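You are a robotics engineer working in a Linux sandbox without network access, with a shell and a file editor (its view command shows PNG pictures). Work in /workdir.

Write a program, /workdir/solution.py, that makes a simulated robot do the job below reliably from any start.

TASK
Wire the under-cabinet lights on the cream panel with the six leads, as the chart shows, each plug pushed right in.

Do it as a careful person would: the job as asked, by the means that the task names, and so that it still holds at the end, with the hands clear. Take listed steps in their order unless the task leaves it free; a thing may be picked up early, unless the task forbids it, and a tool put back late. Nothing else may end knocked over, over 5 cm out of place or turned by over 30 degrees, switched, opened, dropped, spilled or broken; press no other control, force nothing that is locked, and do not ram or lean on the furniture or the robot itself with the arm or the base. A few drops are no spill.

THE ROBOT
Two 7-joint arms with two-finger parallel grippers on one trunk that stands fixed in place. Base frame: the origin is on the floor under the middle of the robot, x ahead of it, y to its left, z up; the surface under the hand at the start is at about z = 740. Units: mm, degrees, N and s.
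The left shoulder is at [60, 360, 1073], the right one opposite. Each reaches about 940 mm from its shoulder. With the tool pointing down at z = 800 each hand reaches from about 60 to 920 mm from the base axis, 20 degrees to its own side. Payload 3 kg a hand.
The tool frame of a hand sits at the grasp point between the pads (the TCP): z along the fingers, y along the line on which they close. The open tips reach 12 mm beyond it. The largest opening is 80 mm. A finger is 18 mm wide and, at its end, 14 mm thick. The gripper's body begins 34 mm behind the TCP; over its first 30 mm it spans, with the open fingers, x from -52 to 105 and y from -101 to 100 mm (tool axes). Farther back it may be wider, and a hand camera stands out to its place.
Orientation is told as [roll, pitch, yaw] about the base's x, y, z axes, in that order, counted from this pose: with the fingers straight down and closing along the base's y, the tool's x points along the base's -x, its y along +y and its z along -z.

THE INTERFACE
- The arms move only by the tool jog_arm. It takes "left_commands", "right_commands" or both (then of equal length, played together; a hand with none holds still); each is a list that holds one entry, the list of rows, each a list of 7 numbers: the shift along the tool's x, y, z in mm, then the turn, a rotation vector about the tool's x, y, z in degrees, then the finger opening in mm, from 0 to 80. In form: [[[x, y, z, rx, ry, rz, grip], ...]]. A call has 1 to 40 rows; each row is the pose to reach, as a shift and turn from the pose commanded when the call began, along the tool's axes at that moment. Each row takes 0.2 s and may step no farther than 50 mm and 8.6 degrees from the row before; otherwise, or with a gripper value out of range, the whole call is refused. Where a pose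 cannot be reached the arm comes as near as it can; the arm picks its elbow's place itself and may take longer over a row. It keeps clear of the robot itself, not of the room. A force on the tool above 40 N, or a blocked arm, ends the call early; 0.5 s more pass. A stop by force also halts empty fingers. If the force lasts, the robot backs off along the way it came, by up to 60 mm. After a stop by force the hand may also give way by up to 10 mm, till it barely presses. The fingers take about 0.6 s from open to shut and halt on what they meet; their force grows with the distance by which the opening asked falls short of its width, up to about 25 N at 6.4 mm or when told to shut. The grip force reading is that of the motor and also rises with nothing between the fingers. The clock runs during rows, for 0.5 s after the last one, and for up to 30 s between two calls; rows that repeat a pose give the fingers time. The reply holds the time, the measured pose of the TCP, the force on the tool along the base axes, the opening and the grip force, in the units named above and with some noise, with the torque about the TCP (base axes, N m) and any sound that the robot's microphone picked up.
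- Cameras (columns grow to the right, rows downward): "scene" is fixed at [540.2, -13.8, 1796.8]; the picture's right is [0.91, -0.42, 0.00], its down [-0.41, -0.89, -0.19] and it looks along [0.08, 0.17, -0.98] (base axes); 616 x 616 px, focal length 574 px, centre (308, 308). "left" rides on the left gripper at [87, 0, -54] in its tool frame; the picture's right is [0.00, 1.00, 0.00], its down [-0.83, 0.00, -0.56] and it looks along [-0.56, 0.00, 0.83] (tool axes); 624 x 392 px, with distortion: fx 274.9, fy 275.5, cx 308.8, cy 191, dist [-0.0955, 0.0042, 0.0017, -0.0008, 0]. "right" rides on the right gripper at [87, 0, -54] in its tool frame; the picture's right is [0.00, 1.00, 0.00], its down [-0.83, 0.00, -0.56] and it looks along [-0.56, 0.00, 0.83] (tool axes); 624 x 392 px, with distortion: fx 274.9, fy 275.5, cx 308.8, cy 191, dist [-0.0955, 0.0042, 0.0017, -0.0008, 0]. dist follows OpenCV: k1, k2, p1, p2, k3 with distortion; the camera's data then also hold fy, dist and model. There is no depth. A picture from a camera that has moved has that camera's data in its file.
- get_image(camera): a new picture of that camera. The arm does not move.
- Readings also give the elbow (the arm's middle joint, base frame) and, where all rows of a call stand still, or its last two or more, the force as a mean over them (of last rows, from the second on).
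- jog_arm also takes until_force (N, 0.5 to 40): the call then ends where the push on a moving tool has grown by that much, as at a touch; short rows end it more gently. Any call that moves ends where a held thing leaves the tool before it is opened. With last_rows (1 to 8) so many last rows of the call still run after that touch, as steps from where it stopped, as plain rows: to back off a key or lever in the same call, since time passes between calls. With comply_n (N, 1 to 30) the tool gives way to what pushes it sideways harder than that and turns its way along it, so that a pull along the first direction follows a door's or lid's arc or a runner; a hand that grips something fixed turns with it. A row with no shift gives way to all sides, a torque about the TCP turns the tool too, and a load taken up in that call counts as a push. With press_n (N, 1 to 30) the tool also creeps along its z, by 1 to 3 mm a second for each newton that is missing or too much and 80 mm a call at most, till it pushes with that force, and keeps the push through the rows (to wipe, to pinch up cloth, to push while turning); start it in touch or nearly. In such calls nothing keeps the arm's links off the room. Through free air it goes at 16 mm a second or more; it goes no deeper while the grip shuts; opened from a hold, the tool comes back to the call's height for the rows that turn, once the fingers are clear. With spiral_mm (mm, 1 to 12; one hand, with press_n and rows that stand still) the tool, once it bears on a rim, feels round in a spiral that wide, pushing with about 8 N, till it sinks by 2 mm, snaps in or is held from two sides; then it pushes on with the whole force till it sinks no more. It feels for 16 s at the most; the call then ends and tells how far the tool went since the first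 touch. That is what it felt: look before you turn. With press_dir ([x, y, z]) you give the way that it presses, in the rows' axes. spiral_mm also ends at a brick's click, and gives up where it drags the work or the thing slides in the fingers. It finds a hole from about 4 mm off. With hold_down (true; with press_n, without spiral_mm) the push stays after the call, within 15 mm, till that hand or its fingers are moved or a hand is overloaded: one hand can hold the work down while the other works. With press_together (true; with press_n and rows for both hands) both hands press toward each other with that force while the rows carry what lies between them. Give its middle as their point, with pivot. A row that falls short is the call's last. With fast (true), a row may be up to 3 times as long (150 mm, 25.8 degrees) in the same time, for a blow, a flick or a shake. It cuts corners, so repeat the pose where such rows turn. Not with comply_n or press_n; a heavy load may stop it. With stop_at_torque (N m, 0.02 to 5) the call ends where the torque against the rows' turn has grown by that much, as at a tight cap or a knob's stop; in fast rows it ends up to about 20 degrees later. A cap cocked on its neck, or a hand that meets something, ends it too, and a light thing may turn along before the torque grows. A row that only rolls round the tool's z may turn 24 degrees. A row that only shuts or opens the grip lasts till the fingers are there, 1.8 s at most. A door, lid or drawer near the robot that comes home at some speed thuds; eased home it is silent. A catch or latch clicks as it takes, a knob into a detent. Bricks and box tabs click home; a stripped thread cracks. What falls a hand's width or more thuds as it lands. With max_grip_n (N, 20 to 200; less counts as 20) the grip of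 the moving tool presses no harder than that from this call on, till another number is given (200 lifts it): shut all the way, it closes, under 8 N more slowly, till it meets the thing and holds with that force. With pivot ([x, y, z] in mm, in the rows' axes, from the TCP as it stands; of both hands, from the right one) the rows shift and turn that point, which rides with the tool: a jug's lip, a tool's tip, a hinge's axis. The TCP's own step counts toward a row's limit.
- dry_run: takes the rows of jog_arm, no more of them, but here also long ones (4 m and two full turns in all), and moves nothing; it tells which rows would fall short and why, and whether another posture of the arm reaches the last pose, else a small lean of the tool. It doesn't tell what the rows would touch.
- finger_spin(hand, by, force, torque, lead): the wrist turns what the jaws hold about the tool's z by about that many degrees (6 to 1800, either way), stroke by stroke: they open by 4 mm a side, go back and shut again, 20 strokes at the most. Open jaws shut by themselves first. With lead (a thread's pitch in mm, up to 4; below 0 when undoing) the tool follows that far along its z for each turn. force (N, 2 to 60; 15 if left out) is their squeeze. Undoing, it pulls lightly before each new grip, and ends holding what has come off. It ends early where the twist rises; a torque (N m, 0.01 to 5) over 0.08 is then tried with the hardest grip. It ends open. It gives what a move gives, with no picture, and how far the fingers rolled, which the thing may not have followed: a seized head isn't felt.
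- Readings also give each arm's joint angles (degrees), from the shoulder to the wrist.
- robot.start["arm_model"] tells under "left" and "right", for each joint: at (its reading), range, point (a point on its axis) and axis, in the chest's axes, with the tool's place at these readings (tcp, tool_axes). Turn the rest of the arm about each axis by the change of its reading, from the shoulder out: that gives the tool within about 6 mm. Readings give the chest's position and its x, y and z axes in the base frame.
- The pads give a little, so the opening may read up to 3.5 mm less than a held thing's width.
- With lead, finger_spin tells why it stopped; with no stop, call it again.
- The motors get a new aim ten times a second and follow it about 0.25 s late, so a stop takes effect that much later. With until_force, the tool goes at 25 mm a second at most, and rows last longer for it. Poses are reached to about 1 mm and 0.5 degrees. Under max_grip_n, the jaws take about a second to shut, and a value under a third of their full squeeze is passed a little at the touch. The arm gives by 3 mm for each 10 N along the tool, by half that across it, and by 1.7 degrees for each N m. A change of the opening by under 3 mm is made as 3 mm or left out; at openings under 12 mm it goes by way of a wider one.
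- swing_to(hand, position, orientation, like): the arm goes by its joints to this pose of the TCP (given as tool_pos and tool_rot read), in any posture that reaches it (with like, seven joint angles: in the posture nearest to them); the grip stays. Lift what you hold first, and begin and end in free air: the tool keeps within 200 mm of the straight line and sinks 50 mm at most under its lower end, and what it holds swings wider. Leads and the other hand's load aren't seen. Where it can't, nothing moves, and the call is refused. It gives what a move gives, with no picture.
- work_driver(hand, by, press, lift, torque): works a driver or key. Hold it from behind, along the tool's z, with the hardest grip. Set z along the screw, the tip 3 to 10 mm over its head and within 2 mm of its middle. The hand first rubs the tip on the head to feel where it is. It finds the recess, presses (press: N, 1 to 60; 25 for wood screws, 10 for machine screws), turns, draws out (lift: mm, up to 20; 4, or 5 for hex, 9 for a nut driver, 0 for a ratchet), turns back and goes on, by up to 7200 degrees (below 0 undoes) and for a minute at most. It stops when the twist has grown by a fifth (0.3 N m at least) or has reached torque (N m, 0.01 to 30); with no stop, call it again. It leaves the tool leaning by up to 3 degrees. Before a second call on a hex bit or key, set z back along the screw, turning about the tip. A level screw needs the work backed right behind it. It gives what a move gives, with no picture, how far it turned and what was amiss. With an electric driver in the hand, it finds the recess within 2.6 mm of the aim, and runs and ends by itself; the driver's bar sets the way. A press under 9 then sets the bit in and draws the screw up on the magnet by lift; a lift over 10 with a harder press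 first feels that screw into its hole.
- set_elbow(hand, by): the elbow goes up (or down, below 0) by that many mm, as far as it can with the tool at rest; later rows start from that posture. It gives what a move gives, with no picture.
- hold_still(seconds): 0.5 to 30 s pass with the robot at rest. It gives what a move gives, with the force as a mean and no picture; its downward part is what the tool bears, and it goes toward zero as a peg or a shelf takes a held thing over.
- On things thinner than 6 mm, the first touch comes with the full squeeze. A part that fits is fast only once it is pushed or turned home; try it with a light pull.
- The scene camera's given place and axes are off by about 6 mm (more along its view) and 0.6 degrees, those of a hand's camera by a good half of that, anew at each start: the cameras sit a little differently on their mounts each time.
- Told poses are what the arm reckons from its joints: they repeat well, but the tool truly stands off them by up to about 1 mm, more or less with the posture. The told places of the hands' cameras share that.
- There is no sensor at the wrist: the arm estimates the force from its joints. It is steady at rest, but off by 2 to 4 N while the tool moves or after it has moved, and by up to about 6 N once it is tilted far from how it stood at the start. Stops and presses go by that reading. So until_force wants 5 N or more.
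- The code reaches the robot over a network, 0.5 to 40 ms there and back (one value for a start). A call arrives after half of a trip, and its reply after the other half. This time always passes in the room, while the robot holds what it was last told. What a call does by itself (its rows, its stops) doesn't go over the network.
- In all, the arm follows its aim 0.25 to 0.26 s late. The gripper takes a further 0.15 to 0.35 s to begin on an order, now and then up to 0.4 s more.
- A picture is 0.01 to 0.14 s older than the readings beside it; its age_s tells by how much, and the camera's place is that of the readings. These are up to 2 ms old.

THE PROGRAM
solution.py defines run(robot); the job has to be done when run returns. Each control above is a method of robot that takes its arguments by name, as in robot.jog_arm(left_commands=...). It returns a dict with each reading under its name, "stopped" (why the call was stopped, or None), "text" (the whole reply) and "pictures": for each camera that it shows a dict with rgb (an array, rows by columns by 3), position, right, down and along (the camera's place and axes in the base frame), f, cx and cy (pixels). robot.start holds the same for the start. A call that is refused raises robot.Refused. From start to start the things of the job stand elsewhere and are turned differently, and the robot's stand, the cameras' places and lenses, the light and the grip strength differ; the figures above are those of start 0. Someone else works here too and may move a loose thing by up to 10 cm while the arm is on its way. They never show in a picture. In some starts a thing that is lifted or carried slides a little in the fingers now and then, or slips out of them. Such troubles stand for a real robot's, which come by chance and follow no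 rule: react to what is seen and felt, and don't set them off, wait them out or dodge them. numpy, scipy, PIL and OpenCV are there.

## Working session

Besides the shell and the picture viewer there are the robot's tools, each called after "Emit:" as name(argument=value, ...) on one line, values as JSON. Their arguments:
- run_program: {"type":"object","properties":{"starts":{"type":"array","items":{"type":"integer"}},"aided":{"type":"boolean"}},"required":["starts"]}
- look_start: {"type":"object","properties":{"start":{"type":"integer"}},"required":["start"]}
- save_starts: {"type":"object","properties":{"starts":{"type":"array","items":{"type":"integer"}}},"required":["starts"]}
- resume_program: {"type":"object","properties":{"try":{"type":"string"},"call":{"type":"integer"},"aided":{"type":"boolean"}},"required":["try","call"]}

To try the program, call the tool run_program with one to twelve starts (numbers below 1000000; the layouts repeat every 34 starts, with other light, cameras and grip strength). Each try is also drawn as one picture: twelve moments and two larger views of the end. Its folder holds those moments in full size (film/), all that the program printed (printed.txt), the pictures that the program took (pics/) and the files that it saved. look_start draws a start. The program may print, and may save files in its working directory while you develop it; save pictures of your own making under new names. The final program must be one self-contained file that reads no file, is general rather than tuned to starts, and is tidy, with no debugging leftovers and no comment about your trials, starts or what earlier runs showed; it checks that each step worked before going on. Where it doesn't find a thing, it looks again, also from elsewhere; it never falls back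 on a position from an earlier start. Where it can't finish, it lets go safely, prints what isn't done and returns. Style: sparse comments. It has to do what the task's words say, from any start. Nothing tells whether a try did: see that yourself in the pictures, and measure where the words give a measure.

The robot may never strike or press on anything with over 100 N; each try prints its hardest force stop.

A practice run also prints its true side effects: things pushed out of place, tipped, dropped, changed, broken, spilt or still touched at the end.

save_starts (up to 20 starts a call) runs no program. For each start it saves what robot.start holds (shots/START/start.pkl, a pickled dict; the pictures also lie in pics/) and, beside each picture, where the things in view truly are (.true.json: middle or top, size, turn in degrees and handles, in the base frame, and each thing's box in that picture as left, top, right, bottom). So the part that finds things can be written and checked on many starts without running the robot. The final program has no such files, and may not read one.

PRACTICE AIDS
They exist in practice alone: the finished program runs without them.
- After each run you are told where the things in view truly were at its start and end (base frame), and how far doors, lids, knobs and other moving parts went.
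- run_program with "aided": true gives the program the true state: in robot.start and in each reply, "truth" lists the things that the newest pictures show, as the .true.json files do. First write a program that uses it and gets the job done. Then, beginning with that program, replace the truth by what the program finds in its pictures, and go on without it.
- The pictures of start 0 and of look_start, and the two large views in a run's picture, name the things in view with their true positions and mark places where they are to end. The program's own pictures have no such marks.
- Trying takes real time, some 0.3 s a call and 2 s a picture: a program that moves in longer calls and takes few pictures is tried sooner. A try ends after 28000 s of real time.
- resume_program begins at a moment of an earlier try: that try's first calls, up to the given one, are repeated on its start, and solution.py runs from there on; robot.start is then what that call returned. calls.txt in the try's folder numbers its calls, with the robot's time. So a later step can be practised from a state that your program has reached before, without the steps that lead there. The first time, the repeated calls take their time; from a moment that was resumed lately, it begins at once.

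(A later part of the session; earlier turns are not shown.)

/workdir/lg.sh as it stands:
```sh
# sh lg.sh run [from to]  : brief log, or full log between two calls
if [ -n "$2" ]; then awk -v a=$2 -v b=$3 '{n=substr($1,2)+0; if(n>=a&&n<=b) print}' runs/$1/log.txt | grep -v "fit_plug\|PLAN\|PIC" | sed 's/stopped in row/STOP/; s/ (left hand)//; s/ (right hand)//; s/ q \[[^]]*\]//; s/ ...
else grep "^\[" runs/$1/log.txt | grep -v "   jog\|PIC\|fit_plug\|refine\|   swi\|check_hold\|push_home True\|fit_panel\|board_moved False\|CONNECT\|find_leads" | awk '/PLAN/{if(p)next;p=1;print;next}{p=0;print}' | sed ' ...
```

View /workdir/runs/037_start126/film.png

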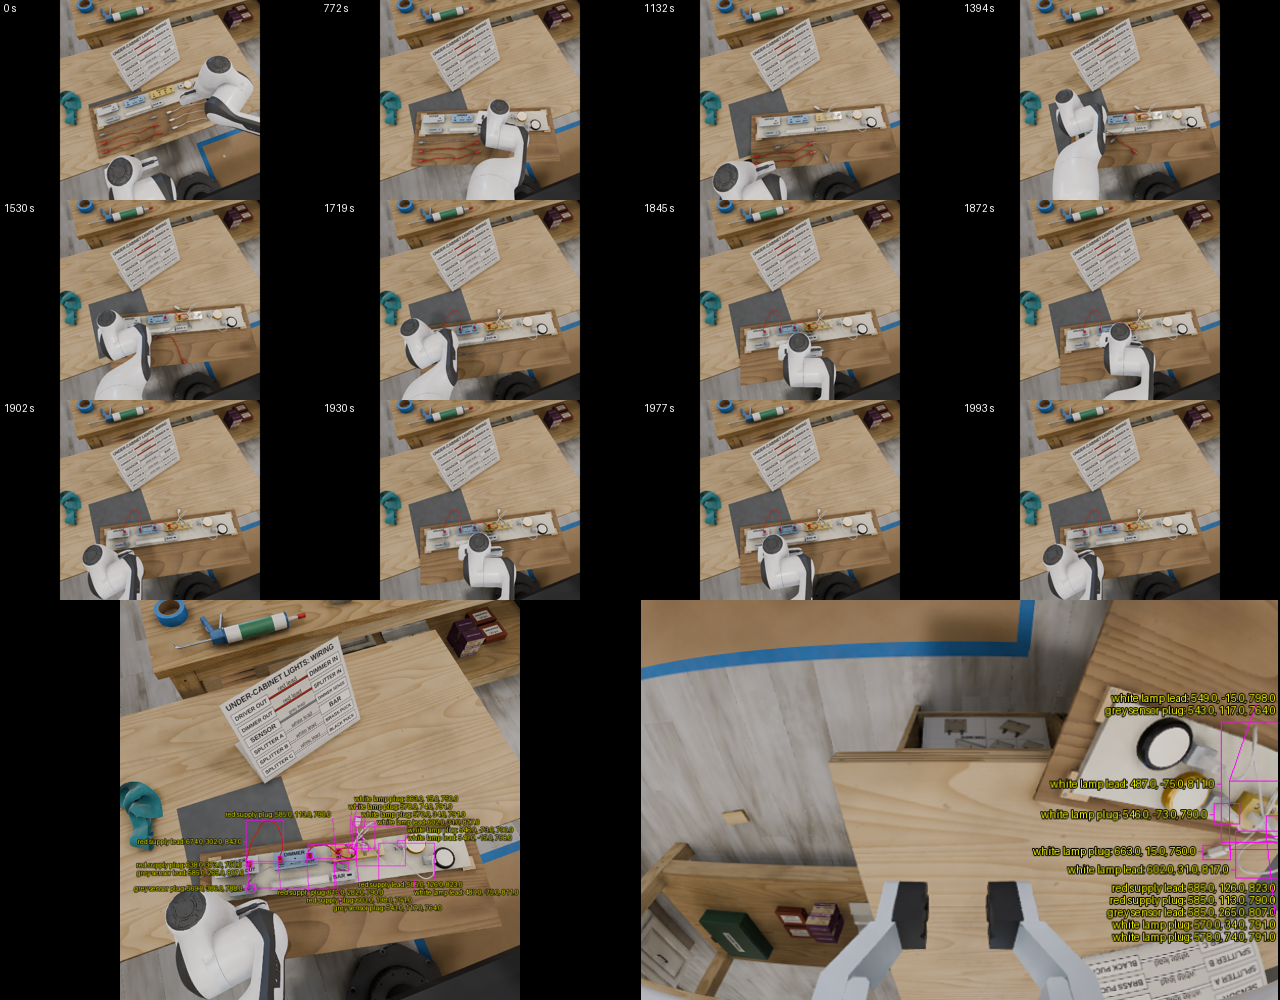

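```bash
cd /workdir && ls && wc -l src/*.py wrap.py && cat wrap.py && sh lg.sh 037_start126 100 150
```

```text
aim.pkl
aim.py
ba0.pkl
ba0.py
ba1.py
ba1_0.pkl
ba1_22.pkl
ba1_8.pkl
base.py
build.sh
cal.py
cal2.py
dev.py
dout.py
drops.py
ed.py
ex1.py
ex2.py
ex3.py
ex4.py
ex5.py
ex6.py
exp1.py
hold.pkl
hold.py
ins.py
ins2.py
jumps.py
keep_010.py
kin.py
lg.sh
lib0.py
log.txt
mont.py
mount_0_left.pkl
mount_0_right.pkl
mount_22_left.pkl
mount_22_right.pkl
mount_8_left.pkl
mount_8_right.pkl
pics
pm.py
q4.py
reach.py
runs
shots
show.py
snapf.py
solution.py
src
src_022
src_031
src_034
st.py
start0
sy.py
t1.py
t10.py
t11.py
t12.py
t13.py
t2.py
t3.py
t4.py
t5.py
t6.py
t7.py
t8.py
t9.py
trk.py
trk2.py
trk3.py
v
wrap.py
  115 src/1_head.py
  275 src/2_vision.py
  126 src/3_hand.py
   88 src/4_plan.py
  562 src/5_job.py
  137 wrap.py
 1303 total


# ---- practice wrapper ----
import pickle, sys, time, traceback
np.set_printoptions(suppress=True, precision=1, linewidth=250)
_log = open("log.txt", "w"); _ev = []; _st = {"n": 0, "t": 0, "truth": {}, "t0": time.time()}
def LOG(*a):
    print(f"[{_st['n']} {_st['t']:.0f}s]", *a, file=_log, flush=True)
def _d(p):
    n = p.axes[:, 0]; side = unit(np.cross(UP, n) + 1e-9)
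    return f"{p.origin} yaw {bearing(n):.1f} el {np.degrees(np.arcsin(np.clip(n[2],-1,1))):.1f} roll {np.degrees(np.arctan2(p.axes[:,1]@np.cross(n,side),p.axes[:,1]@side)):.1f}"
def _h(p):
    return f"{p.origin} ang {np.degrees(np.arctan2(p.axes[0,0],p.axes[2,0])):.1f}"
class _Proxy:
    def __init__(s, r):
        s.r = r; s.start = r.start; s.Refused = r.Refused; s.last = r.start
    def __getattr__(s, name):
        def call(**kw):
            out = getattr(s.r, name)(**kw); _st["n"] += 1
            if name == "get_image":
                pic = out["pictures"][kw["camera"]]; pic["n"] = _st["n"]
                _ev.append(("pic", _st["n"], kw["camera"], {k: v for k, v in s.last.items() if k not in ("pictures", "text", "truth", "arm_model")}, out.get("truth")))
                LOG("PIC", kw["camera"])
            elif name == "dry_run":
                LOG("DRY", {k: v for k, v in out.items() if k != "pictures"})
            else:
                s.last = out; _st["t"] = out["time_s"]
                h = kw.get("hand") or ("left" if "left_commands" in kw else "right")
                rows = kw.get(h + "_commands", [[]])[0]
                LOG("  ", name[:3], h[0], len(rows), {k: v for k, v in kw.items() if "comm" not in k and k != "press_dir"} or "", out[h + "_tool_pos"], out[h + "_tool_rot"], "F", out[h + "_contact_force"], "o", out[h + "_opening"],
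                    "q", np.round(out[h + "_joint angles"]).astype(int).tolist(), (out["stopped"] or "")[:90], out.get("heard", ""), out.get(f"the {h} tool went since the first touch", ""))
            return out
        return call
def _trace(owner, name, show):
    f = owner[name] if isinstance(owner, dict) else getattr(owner, name)
    def g(*a, **k):
        t = time.process_time(); out = f(*a, **k)
        LOG(name, show(a, out), f"({time.process_time()-t:.1f})")
        return out
    owner.__setitem__(name, g) if isinstance(owner, dict) else setattr(owner, name, g)
_vi = View.__init__
def _view(s, picture, *a):
    _vi(s, picture, *a); s.n = picture.get("n", 0)
View.__init__ = _view
def _fp(a, o):
    _ev.append(("fit", [v.n for v in a[0]], a[2], (a[1].origin, a[1].axes), (o[0].origin, o[0].axes), o[1]))
    return f"{[v.n for v in a[0]]} {a[2]} {_d(o[0])} q {o[1]:.2f}"
def _pp(a, o):
    _ev.append(("panel", [v.n for v in a[0]], (o[0].origin.copy(), o[0].axes), o[1]))
    return f"{o[0].origin} {bearing(o[0].axes[:,0]):.2f} {np.round(o[1],2).tolist()} {len(o[2])} {o[2] if len(o[2])<8 else ''}"
def _ch(a, o):
    _ev.append(("hold", _st["n"], a[2].colour, (a[3].origin, a[3].axes)))
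    return f"{_h(a[3])} -> {a[3].local(o.origin)}"
_trace(globals(), "fit_plug", _fp)
_trace(globals(), "fit_panel", _pp)
_trace(Job, "check_hold", _ch)
_trace(Job, "refine", lambda a, o: f"{a[2]} {_d(o[0])} q {o[1]:.2f}")
_trace(Job, "locate", lambda a, o: f"{o.side} {_d(a[2].frame)}")
_trace(Job, "plan_move", lambda a, o: f"{o[0]:.1f} {_d(o[2]) if o[1] else None} {o[1]}")
_trace(Job, "push_home", lambda a, o: f"{o} off {a[1].tool.origin - a[2].origin}")
_trace(Job, "drag", lambda a, o: _d(a[2].frame))
_pu = Job.push
def _push(s, hand, seat, limit, until_snap=False):
    o = _pu(s, hand, seat, limit, until_snap)
    if not until_snap: LOG("HEIGHT", hand.tool.origin - seat.origin, hand.read("contact_force"), hand.read("opening"), hand.heard)
    return o
Job.push = _push
_trace(Job, "board_moved", lambda a, o: f"{o} {a[0].tracker.frame.origin} {bearing(a[0].tracker.frame.axes[:,0]):.2f}")
_trace(Job, "press", lambda a, o: o)
_trace(Job, "inspect", lambda a, o: set(ORDER) - a[0].filled())
_trace(Job, "find_leads", lambda a, o: " | ".join(f"{p.colour} {p.frame.origin[:2]}" for p in a[0].plugs))
_bg = Job.best_grasp
def _best(s, hand, frame, grasps, obstacles, **k):
    o = _bg(s, hand, frame, grasps, obstacles, **k)
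    if sys._getframe(1).f_code.co_name == "attempt": LOG("PLAN", f"{o[0]:.1f}", o[1], "seat", [round(float(g[0]), 1) for g in grasps[:1]])
    return o
Job.best_grasp = _best
_ins = Job.insert
def _insert(s, hand, plug, hold, socket, bias):
    _st["miss"] = np.zeros(3)
    if STRESS and not _st.get(socket):
        _st[socket] = 1; _st["miss"] = np.array([_rng.uniform(-4.5, 4), _rng.uniform(-2.5, 2.5), 0]); LOG("MISS", _st["miss"])
    cost, lean = s.best_lean(hand, plug, hold, socket, s.obstacles(plug))
    LOG("INSERT", socket, "lean", round(lean), round(cost, 1)); n0 = _st["n"]
    try: _ins(s, hand, plug, hold, socket, bias)
    except Trouble: hand.look(); raise
    off = plug.frame.place([13, 0, 0]) - socket_at(s.panel, socket)
    LOG("DONE", socket, "lean/side/z", np.array([off @ heading(lean), off @ heading(lean + 90), off[2]]), f"real {time.time()-_st['t0']:.0f}")
    _ev.append(("done", n0, _st["n"], socket, (hold.origin, hold.axes)))
    if SCENES: s.robot.get_image(camera="scene")
Job.insert = _insert
DROPS = 2; _drops = None
_si = Job.sight
def _sight(s, hand, seat):
    if _st["sock"] in _drops:
        _drops.remove(_st["sock"]); f = _rng.uniform(0.6, 1.2); goal = seat.shifted(75 * UP)
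        hand.go(Frame(hand.aim.origin + min(f, 1) * (goal.origin - hand.aim.origin) - UP * max(0, f - 1) * 200, goal.axes), step=20)
        hand.move(grip=30, rest=1); hand.move(grip=0, rest=3); LOG("DROP", f"{f:.2f}", hand.tool.origin)
        s.robot.get_image(camera="scene")
        raise Trouble("dropped")
    return _si(s, hand, seat)
Job.sight = _sight
SCENES = False; STRESS = False; _rng = None
_ph = Job.push_home
def _push_home(s, hand, seat, lean, nose):
    return _ph(s, hand, seat.shifted(_st["miss"] @ np.array([heading(lean), heading(lean + 90), UP])), lean, nose)
Job.push_home = _push_home
_att = Job.attempt
def _attempt(s, socket, tries):
    if socket != _st.get("sock"): LOG("==== CONNECT", socket); _st["lost"] = 0; _st["sock"] = socket
    if tries > 9: print("FAILED", socket); raise KeyboardInterrupt
    _att(s, socket, tries)
Job.attempt = _attempt
_tow = Job.tow
def _towing(s, plug):
    LOG("TOW", _d(plug.frame), plug.mate.socket); _tow(s, plug); LOG("TOWED", _d(plug.mate.frame)); s.robot.get_image(camera="scene")
Job.tow = _towing
_wk = Job.work
def _work(s):
    try: _wk(s)
    except Exception: LOG(traceback.format_exc()); raise
Job.work = _work
_ti = Trouble.__init__
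def _trouble(s, m):
    _ti(s, m); LOG("TROUBLE", m); _st["lost"] = _st.get("lost", 0) + ("not found" in m)
    if DROPS and _st["lost"] > 3: print("FAILED: lost"); raise KeyboardInterrupt
Trouble.__init__ = _trouble
_run = run
def run(robot):
    global _rng, _drops; _rng = np.random.default_rng(int(robot.start["pictures"]["scene"]["rgb"].sum()))
    _drops = set(_rng.choice([s for s in ORDER if ORDER.index(s) < ORDER.index(PARTNER[s])], DROPS, replace=False))
    try:
        _run(_Proxy(robot))
    except KeyboardInterrupt: pass
    except Exception:
        LOG(traceback.format_exc()); print(traceback.format_exc()[-600:])
    pickle.dump(_ev, open("ev.pkl", "wb"))
[100 145s] board_moved False [812. 119. 779.] 0.00 (0.2)
[101 148s] swi l 0 {'hand': 'left', 'position': [620.0, 200.0, 1000.0], 'orientation': [0, 0, 0], 'like': [15.954854663550753, 8.91946731313783, 0.0, 125.0, 0.0, 55.0, 15
[102 151s] jog l 7 [797.5, 119.7, 930.0] [-0.2, -7.0, -21.1] F [0.1, -0.5, -1.3] o 30.0 
[104 152s] jog l 4 [825.9, 12.4, 938.5] [0.0, -12.0, -21.5] F [0.8, 0.3, -0.3] o 30.0 
[106 152s] board_moved False [812. 119. 779.] 0.00 (0.2)
[106 152s] refine grey [864.1 85.8 759.8] yaw 103.1 el 3.5 roll -14.5 q 0.85 (0.0)
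[106 152s] refine grey [867.7 86.3 754.2] yaw 97.0 el 1.4 roll 58.8 q 0.62 (0.1)
[106 152s] locate left [864.1 85.8 759.8] yaw 103.1 el 3.5 roll -14.5 (0.4)
[106 152s] plan_move inf None None (0.3)
[106 152s] TOW [864.1 85.8 759.8] yaw 103.1 el 3.5 roll -14.5 None
[107 154s] jog l 1 [823.5, 13.8, 968.8] [0.0, -11.9, -21.5] F [-0.5, 0.2, -1.0] o 30.0 
[108 157s] jog l 15 [428.5, 429.1, 999.9] [-0.2, -0.3, 0.3] F [1.1, -1.5, 0.3] o 30.0 
[109 160s] swi r 0 {'hand': 'right', 'position': [620.0, -200.0, 1000.0], 'orientation': [0, 0, 0], 'like': [15.935936245916782, 8.911618138162014, 0.0, 125.0, 0.0, 55.0,
[110 162s] jog r 4 [578.4, -214.4, 931.2] [0.1, -7.1, 10.8] F [-0.2, 0.0, -0.7] o 30.2 
[112 163s] jog r 4 [652.1, -292.7, 910.8] [0.2, 6.1, 10.9] F [-1.9, 0.2, 0.5] o 30.2 
[114 163s] board_moved False [812. 119. 779.] 0.00 (0.2)
[114 163s] refine white [ 571. -251.2 753.8] yaw -90.4 el 0.0 roll -0.0 q 1.27 (0.1)
[114 163s] refine white [ 572.9 -250.9 747.8] yaw -86.5 el -6.3 roll 108.3 q 0.29 (0.0)
[114 163s] refine white [ 660.5 -156.4 753.8] yaw -127.5 el 0.0 roll -0.0 q 1.06 (0.1)
[114 163s] refine white [ 663.5 -154. 750.1] yaw -126.7 el -6.5 roll 88.2 q 0.50 (0.1)
[114 163s] refine white [ 687.3 -215.7 753.8] yaw -118.1 el 0.0 roll -0.0 q 0.98 (0.1)
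[114 163s] refine white [ 687.9 -215.6 753.1] yaw -114.7 el -5.4 roll 105.0 q 0.47 (0.1)
[114 163s] locate right [ 660.5 -156.4 753.8] yaw -127.5 el 0.0 roll -0.0 (0.8)
[114 163s] plan_move 1.6 [ 623.4 -208.7 753.8] yaw -93.0 el 0.0 roll -0.0 Grasp(angle=90, back=15, skew=0, flip=False) (0.0)
[115 167s] jog r 10 [662.4, -154.5, 807.0] [-0.2, -0.1, 52.5] F [0.0, -1.2, 1.4] o 30.2 
[116 167s] refine white [ 660.4 -155.9 753.8] yaw -128.4 el 0.0 roll -0.0 q 0.70 (0.1)
[117 168s] jog r 4 [661.9, -154.2, 776.1] [-0.1, 0.1, 51.5] F [-0.5, -0.7, -0.3] o 23.4 
[118 170s] jog r 5 {'until_force': 10} [661.5, -154.6, 762.0] [-0.1, 0.1, 51.5] F [0.4, 1.0, -0.4] o 23.4 
[119 171s] jog r 2 [661.6, -154.6, 762.1] [-0.1, 0.1, 52.0] F [0.7, 0.9, -0.6] o 11.2 
[120 172s] jog r 4 [661.4, -154.4, 801.7] [-0.1, 0.1, 52.0] F [-0.3, 1.1, -0.8] o 11.2 
[121 177s] jog r 20 {'until_force': 15} [585.7, -91.4, 817.1] [0.3, 0.2, 60.4] F [-0.7, 0.6, -0.2] o 11.2 
[122 182s] jog r 20 {'until_force': 15} [511.0, -28.2, 832.0] [0.2, 0.0, 68.6] F [3.4, -0.8, -0.1] o 11.2 
[123 186s] jog r 20 {'until_force': 15} [435.5, 34.1, 847.0] [-0.2, -0.1, 77.4] F [1.9, 1.2, -1.0] o 11.2 
[124 191s] jog r 20 {'until_force': 15} [359.6, 97.1, 862.4] [0.1, 0.3, 86.0] F [1.3, -1.3, 1.0] o 11.2 
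[125 195s] jog r 20 {'until_force': 15} [379.1, 29.0, 864.2] [-0.1, -0.2, 87.3] F [-0.9, 1.3, -1.0] o 11.2 
[126 200s] jog r 20 {'until_force': 15} [416.2, -62.1, 864.4] [-0.1, -0.2, 87.3] F [-1.0, -0.5, -0.5] o 11.2 
[127 202s] jog r 7 {'until_force': 15} [428.6, -94.1, 863.8] [-0.1, -0.2, 87.3] F [0.0, -0.1, 0.1] o 11.2 
[128 204s] jog r 10 [623.3, -207.4, 796.5] [0.0, -0.2, 87.3] F [-0.5, -0.7, -0.7] o 11.2 
[129 205s] jog r 2 [622.8, -206.6, 792.2] [0.1, 0.3, 86.8] F [-1.4, -1.5, 0.1] o 11.2 
[130 208s] jog r 12 {'until_force': 9} [623.7, -206.2, 761.5] [0.0, -0.1, 86.9] F [-2.9, 0.6, -0.4] o 11.2 
[131 210s] jog r 2 [623.7, -206.2, 761.6] [0.0, -0.1, 86.8] F [-2.9, 0.6, -0.3] o 23.4 
[132 211s] jog r 4 [623.7, -206.4, 919.4] [-0.1, -0.1, 86.8] F [-1.3, -0.2, -0.8] o 23.4 
[132 211s] TOWED [ 623.4 -208.7 753.8] yaw -93.0 el 0.0 roll -0.0
[133 211s] drag [639.9 105.9 753.8] yaw 0.0 el 0.0 roll -0.0 (1.2)
[134 212s] jog r 2 [624.2, -206.8, 969.2] [0.0, -0.1, 86.8] F [0.2, 0.3, 0.5] o 23.4 
[135 215s] jog r 13 [430.2, -430.7, 1000.2] [-0.2, -0.1, 0.2] F [0.2, -1.6, 0.8] o 23.4 
[136 218s] swi l 0 {'hand': 'left', 'position': [620.0, 200.0, 1000.0], 'orientation': [0, 0, 0], 'like': [15.954854663550753, 8.91946731313783, 0.0, 125.0, 0.0, 55.0, 15
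[137 220s] jog l 5 [624.0, 162.1, 930.6] [0.1, -7.0, -23.5] F [0.3, -0.2, -0.1] o 30.0 
[139 222s] jog l 4 [640.7, 56.1, 911.0] [-0.1, 6.0, -23.6] F [-0.2, -0.3, 0.1] o 30.0 
[141 222s] board_moved True [647.6 111.5 779. ] -17.25 (1.7)
[141 222s] TROUBLE the board has been moved
[142 224s] jog l 2 [640.8, 56.6, 911.1] [-0.1, 6.0, -23.5] F [-0.3, -0.3, 0.0] o 30.0 
[143 225s] jog l 1 [640.7, 56.8, 919.9] [-0.1, 6.0, -23.6] F [0.9, -1.2, -1.5] o 30.0 
[144 226s] jog l 2 [641.4, 56.1, 969.8] [-0.1, 5.9, -23.6] F [1.0, -0.4, -1.1] o 30.0 
[145 229s] jog l 11 [430.0, 430.5, 999.8] [0.0, -0.1, -0.1] F [0.4, -0.8, 0.0] o 30.0 
[146 229s] board_moved False [647.6 111.5 779. ] -17.25 (0.2)
[147 232s] swi l 0 {'hand': 'left', 'position': [620.0, 200.0, 1000.0], 'orientation': [0, 0, 0], 'like': [15.954854663550753, 8.91946731313783, 0.0, 125.0, 0.0, 55.0, 15
[148 234s] jog l 7 [426.2, 126.3, 931.0] [0.2, -7.0, -26.6] F [0.9, 0.7, 0.0] o 30.0 
[150 236s] jog l 4 [518.4, 181.1, 910.5] [-0.1, 6.2, -26.4] F [0.8, -0.4, -0.1] o 30.0 
```

```bash
cd /workdir && cat src/1_head.py src/3_hand.py
```

```text
"""Wires the under-cabinet light panel: six leads, twelve plugs. Units: mm, degrees, N."""
import itertools
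from contextlib import suppress
from dataclasses import dataclass, replace

import cv2
import numpy as np
from scipy.optimize import least_squares, linear_sum_assignment
from scipy.spatial.transform import Rotation

# Panel frame: origin in the mouth of SPLITTER IN, y toward the driver, x away from the leads.
SOCKETS = {
    "DRIVER OUT": (0, 265), "DIMMER IN": (0, 173), "DIMMER SENSE": (0, 130), "DIMMER OUT": (0, 87),
    "SPLITTER IN": (0, 0), "SPLITTER A": (0, -40), "SPLITTER B": (0, -80), "SPLITTER C": (0, -120),
    "BRASS PUCK": (-2, -190), "BLACK PUCK": (-58, -265), "BAR": (-70, -23), "SENSOR": (-70, 265),
}
CHART = [
    ("white", "BRASS PUCK", "SPLITTER B"), ("white", "BLACK PUCK", "SPLITTER C"), ("white", "SPLITTER A", "BAR"),
    ("red", "SPLITTER IN", "DIMMER OUT"), ("red", "DIMMER IN", "DRIVER OUT"), ("grey", "DIMMER SENSE", "SENSOR"),
]
COLOUR = {socket: colour for colour, *ends in CHART for socket in ends}
PARTNER = {a: b for _, *ends in CHART for a, b in (ends, ends[::-1])}
# In this order no seated plug stands where the hand has to lean.
ORDER = ["SPLITTER C", "SPLITTER B", "BRASS PUCK", "BLACK PUCK", "SPLITTER A", "BAR",
         "SPLITTER IN", "DIMMER OUT", "DRIVER OUT", "DIMMER IN", "SENSOR", "DIMMER SENSE"]
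PANEL_TOP, BOARD, TABLE = -24, -33, -39
PANEL_EDGES = (-93, 32, -400, 385)
BLOCKS = [  # x from, x to, y from, y to, top
    (-26, 26, 240, 370, 0), (-26, 26, 65, 195, 0), (-26, 26, -140, 20, 0),
    (-83, -57, 250, 330, 0), (-83, -57, -43, 27, 0), (-82, -58, 30, 210, -11),
    (-15, 11, -210, -175, 0), (-32, 28, -270, -210, -6), (-71, -45, -285, -250, 0), (-88, -28, -345, -285, -6),
    (*PANEL_EDGES, PANEL_TOP), (-104, 43, -411, -370, -19), (-104, 43, 355, 396, -19),
]
SPLITTER_MIDDLE, DIMMER_MIDDLE = (0, -60), (0, 130)
TABLE_Z = 740

# Plug frame: origin in the middle of the body, x toward the nose, z across the wide face.
BODY = np.array([13.0, 6.0, 8.0])
ROUND = 2.2
NOSE = {"white": 9, "red": 10, "grey": 14}
HOLE = {"white": (5.8, 13.3), "red": (6.3, 6.3), "grey": (4.3, 4.3)}
CORD = 290
OPEN = 30
SPAN = 255  # from a seated plug to its loose mate
CURL = -13  # by which the springy cord turns that mate

UP = np.array([0.0, 0.0, 1.0])


class Trouble(Exception):
    """A step did not work out."""


def turn(vector):
    return Rotation.from_rotvec(vector, degrees=True).as_matrix()


def unit(v):
    return v / np.linalg.norm(v, axis=-1, keepdims=True)


def heading(angle):
    return np.array([np.cos(np.radians(angle)), np.sin(np.radians(angle)), 0.0])


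def bearing(v):
    return np.degrees(np.arctan2(v[1], v[0]))


def length(v):
    return np.linalg.norm(v, axis=-1)


def first(option):
    return option[0]


class Frame:
    def __init__(self, origin, axes):
        self.origin, self.axes = np.asarray(origin, float), np.asarray(axes, float)

    def place(self, local):
        return np.asarray(local, float) @ self.axes.T + self.origin

    def local(self, points):
        return (points - self.origin) @ self.axes

    def __matmul__(self, other):
        return Frame(self.place(other.origin), self.axes @ other.axes)

    def inverse(self):
        return Frame(-self.origin @ self.axes, self.axes.T)

    def shifted(self, by):
        return Frame(self.origin + by, self.axes)

    def nudged(self, by):
        """Shifted by by[:3] and turned by by[3:], both in its own axes."""
        return self @ Frame(by[:3], turn(by[3:]))


def socket_at(panel, name):
    return panel.place([*SOCKETS[name], 0])


def segment_distance(points, a, b):
    along = np.clip((points - a) @ (b - a) / max((b - a) @ (b - a), 1e-6), 0, 1)
    return length(points - a - along[..., None] * (b - a))


def box_distance(points, half):
    q = np.abs(points) - half
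    return length(np.maximum(q, 0)) + np.minimum(q.max(-1), 0)


DOWN = np.diag([-1.0, 1.0, -1.0])
REACH = 712  # from shoulder to wrist, a little short of the straight arm
CAMERA = np.array([87.0, 0.0, -54.0])
TIP = np.array([9.0, 0.0, 12.0])  # the fingertips' edge on the camera's side


def pose(origin, roll=0.0, pitch=0.0, yaw=0.0):
    return Frame(origin, Rotation.from_euler("xyz", [roll, pitch, yaw], degrees=True).as_matrix() @ DOWN)


class Hand:
    def __init__(self, robot, side):
        self.robot, self.side, self.reply = robot, side, robot.start
        self.sign = 1 if side == "left" else -1
        self.shoulder = np.add(robot.start["chest position"], robot.start["arm_model"][side]["point"][0])
        self.mid_yaw = -40 if side == "left" else 70
        self.aim, self.grip = self.tool, min(self.read("opening"), 80.0)
        self.mount, self.white, self.panel_z = np.zeros(6), None, None
        self.heard, self.idle = "", np.zeros(3)

    def read(self, name):
        return np.array(self.reply[f"{self.side}_{name}"], float)[()]

    @property
    def tool(self):
        return pose(self.read("tool_pos"), *self.read("tool_rot"))

    @property
    def load(self):
        return self.read("contact_force") - self.idle

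    def numbers(self, frame):
        """Position and angles, the yaw counted within the wrist's range."""
        roll, pitch, yaw = Rotation.from_matrix(frame.axes @ DOWN).as_euler("xyz", degrees=True)
        return np.array([*frame.origin, roll, pitch, (yaw - self.mid_yaw + 180) % 360 + self.mid_yaw - 180])

    def path(self, waypoints, step, swing):
        poses, last = [], self.numbers(self.aim)
        for goal in map(self.numbers, waypoints):
            count = max(1, int(np.ceil(max(length((goal - last)[:3]) / step, length((goal - last)[3:]) / swing))))
            poses += [pose(n[:3], *n[3:]) for n in np.linspace(last, goal, count + 1)[1:]]
            last = goal
        return poses

    def commands(self, poses):
        steps = [self.aim.inverse() @ p for p in poses]
        rows = [[*map(float, [*s.origin, *Rotation.from_matrix(s.axes).as_rotvec(degrees=True), self.grip])] for s in steps]
        return {f"{self.side}_commands": [rows]}

    def jog(self, poses, **options):
        self.reply = self.robot.jog_arm(**self.commands(poses), **options)
        self.heard += str(self.reply.get("heard", ""))

    def move(self, *waypoints, step=40, swing=7, rest=0, grip=None, **options):
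        """Returns False where a force stopped the hand."""
        self.grip = self.grip if grip is None else grip
        poses = self.path(waypoints or [self.aim], step, swing)
        poses += poses[-1:] * rest
        for k in range(0, len(poses), 20):
            self.jog(poses[k:k + 20], **options)
            if self.reply["stopped"]:
                line = self.path(poses[k:k + 20], 0.25, 1)
                self.aim = min(line, key=lambda p: length(p.origin - self.tool.origin))
                if length(self.aim.origin - self.tool.origin) > 3:
                    self.aim = self.tool
                return False
            self.aim = poses[k:k + 20][-1]
        return True

    def go(self, *waypoints, step=40, swing=7, **options):
        """A move through free air, with the elbow kept bent; tells whether the hand got there."""
        if not self.move(*map(self.drawn_in, self.path(waypoints, step, swing)), step=45, swing=8, **options):
            raise Trouble(f"the {self.side} hand was stopped on its way")
        if not self.is_at(self.aim, 0.7, 1):
            self.aim = self.tool
        self.idle = self.read("contact_force")
        return self.is_at(waypoints[-1], 3.5, 3)

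    def is_at(self, frame, shift, angle):
        miss = frame.inverse() @ self.tool
        return length(miss.origin) < shift and Rotation.from_matrix(miss.axes).magnitude() < np.radians(angle)

    def ease(self):
        """Gives way until the force is as it last was in free air."""
        for _ in range(5):
            if length(self.load) > 3:
                self.move(self.aim.shifted(0.35 * self.load), step=3, rest=1)
        self.aim = self.tool

    def look(self):
        return View(self.robot.get_image(camera=self.side)["pictures"][self.side], self.mount)

    def stretch(self, frame):
        """Distance of the wrist from the shoulder."""
        x, y, z = frame.local(self.shoulder)
        return np.hypot(np.hypot(x, y) - 88, z + 207)

    def drawn_in(self, frame):
        """The frame, brought toward the shoulder until the arm reaches it."""
        inward = unit((self.shoulder - frame.origin) * [1, 1, 0])
        tries = (frame.shifted(by * inward) for by in range(500))
        return next((f for f in tries if self.stretch(f) < REACH + 2), frame)

    def twist(self, frame):
        """How far the last joint would stand from the middle of its range."""
        return abs(self.sign * (self.numbers(frame)[5] - bearing(frame.origin - self.shoulder)) + 45)

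    def at_height(self, z):
        return self.aim.shifted(UP * (z - self.aim.origin[2]))

    def rise(self, z):
        if self.aim.origin[2] < z - 1:
            self.go(self.at_height(z))

    def swing(self, origin):
        """To a place in free air, with the fingers down and the elbow on top."""
        out = self.sign * bearing(origin - self.shoulder)
        like = [-out, (length((origin - self.shoulder)[:2]) - 520) / 7, 0, 125, 0, 55, -out]
        try:
            self.reply = self.robot.swing_to(hand=self.side, position=list(map(float, origin)), orientation=[0, 0, 0],
                                             like=list(map(float, like)))
            self.aim = self.tool if self.reply["stopped"] else pose(origin)
        except self.robot.Refused:
            self.go(pose(origin))
```

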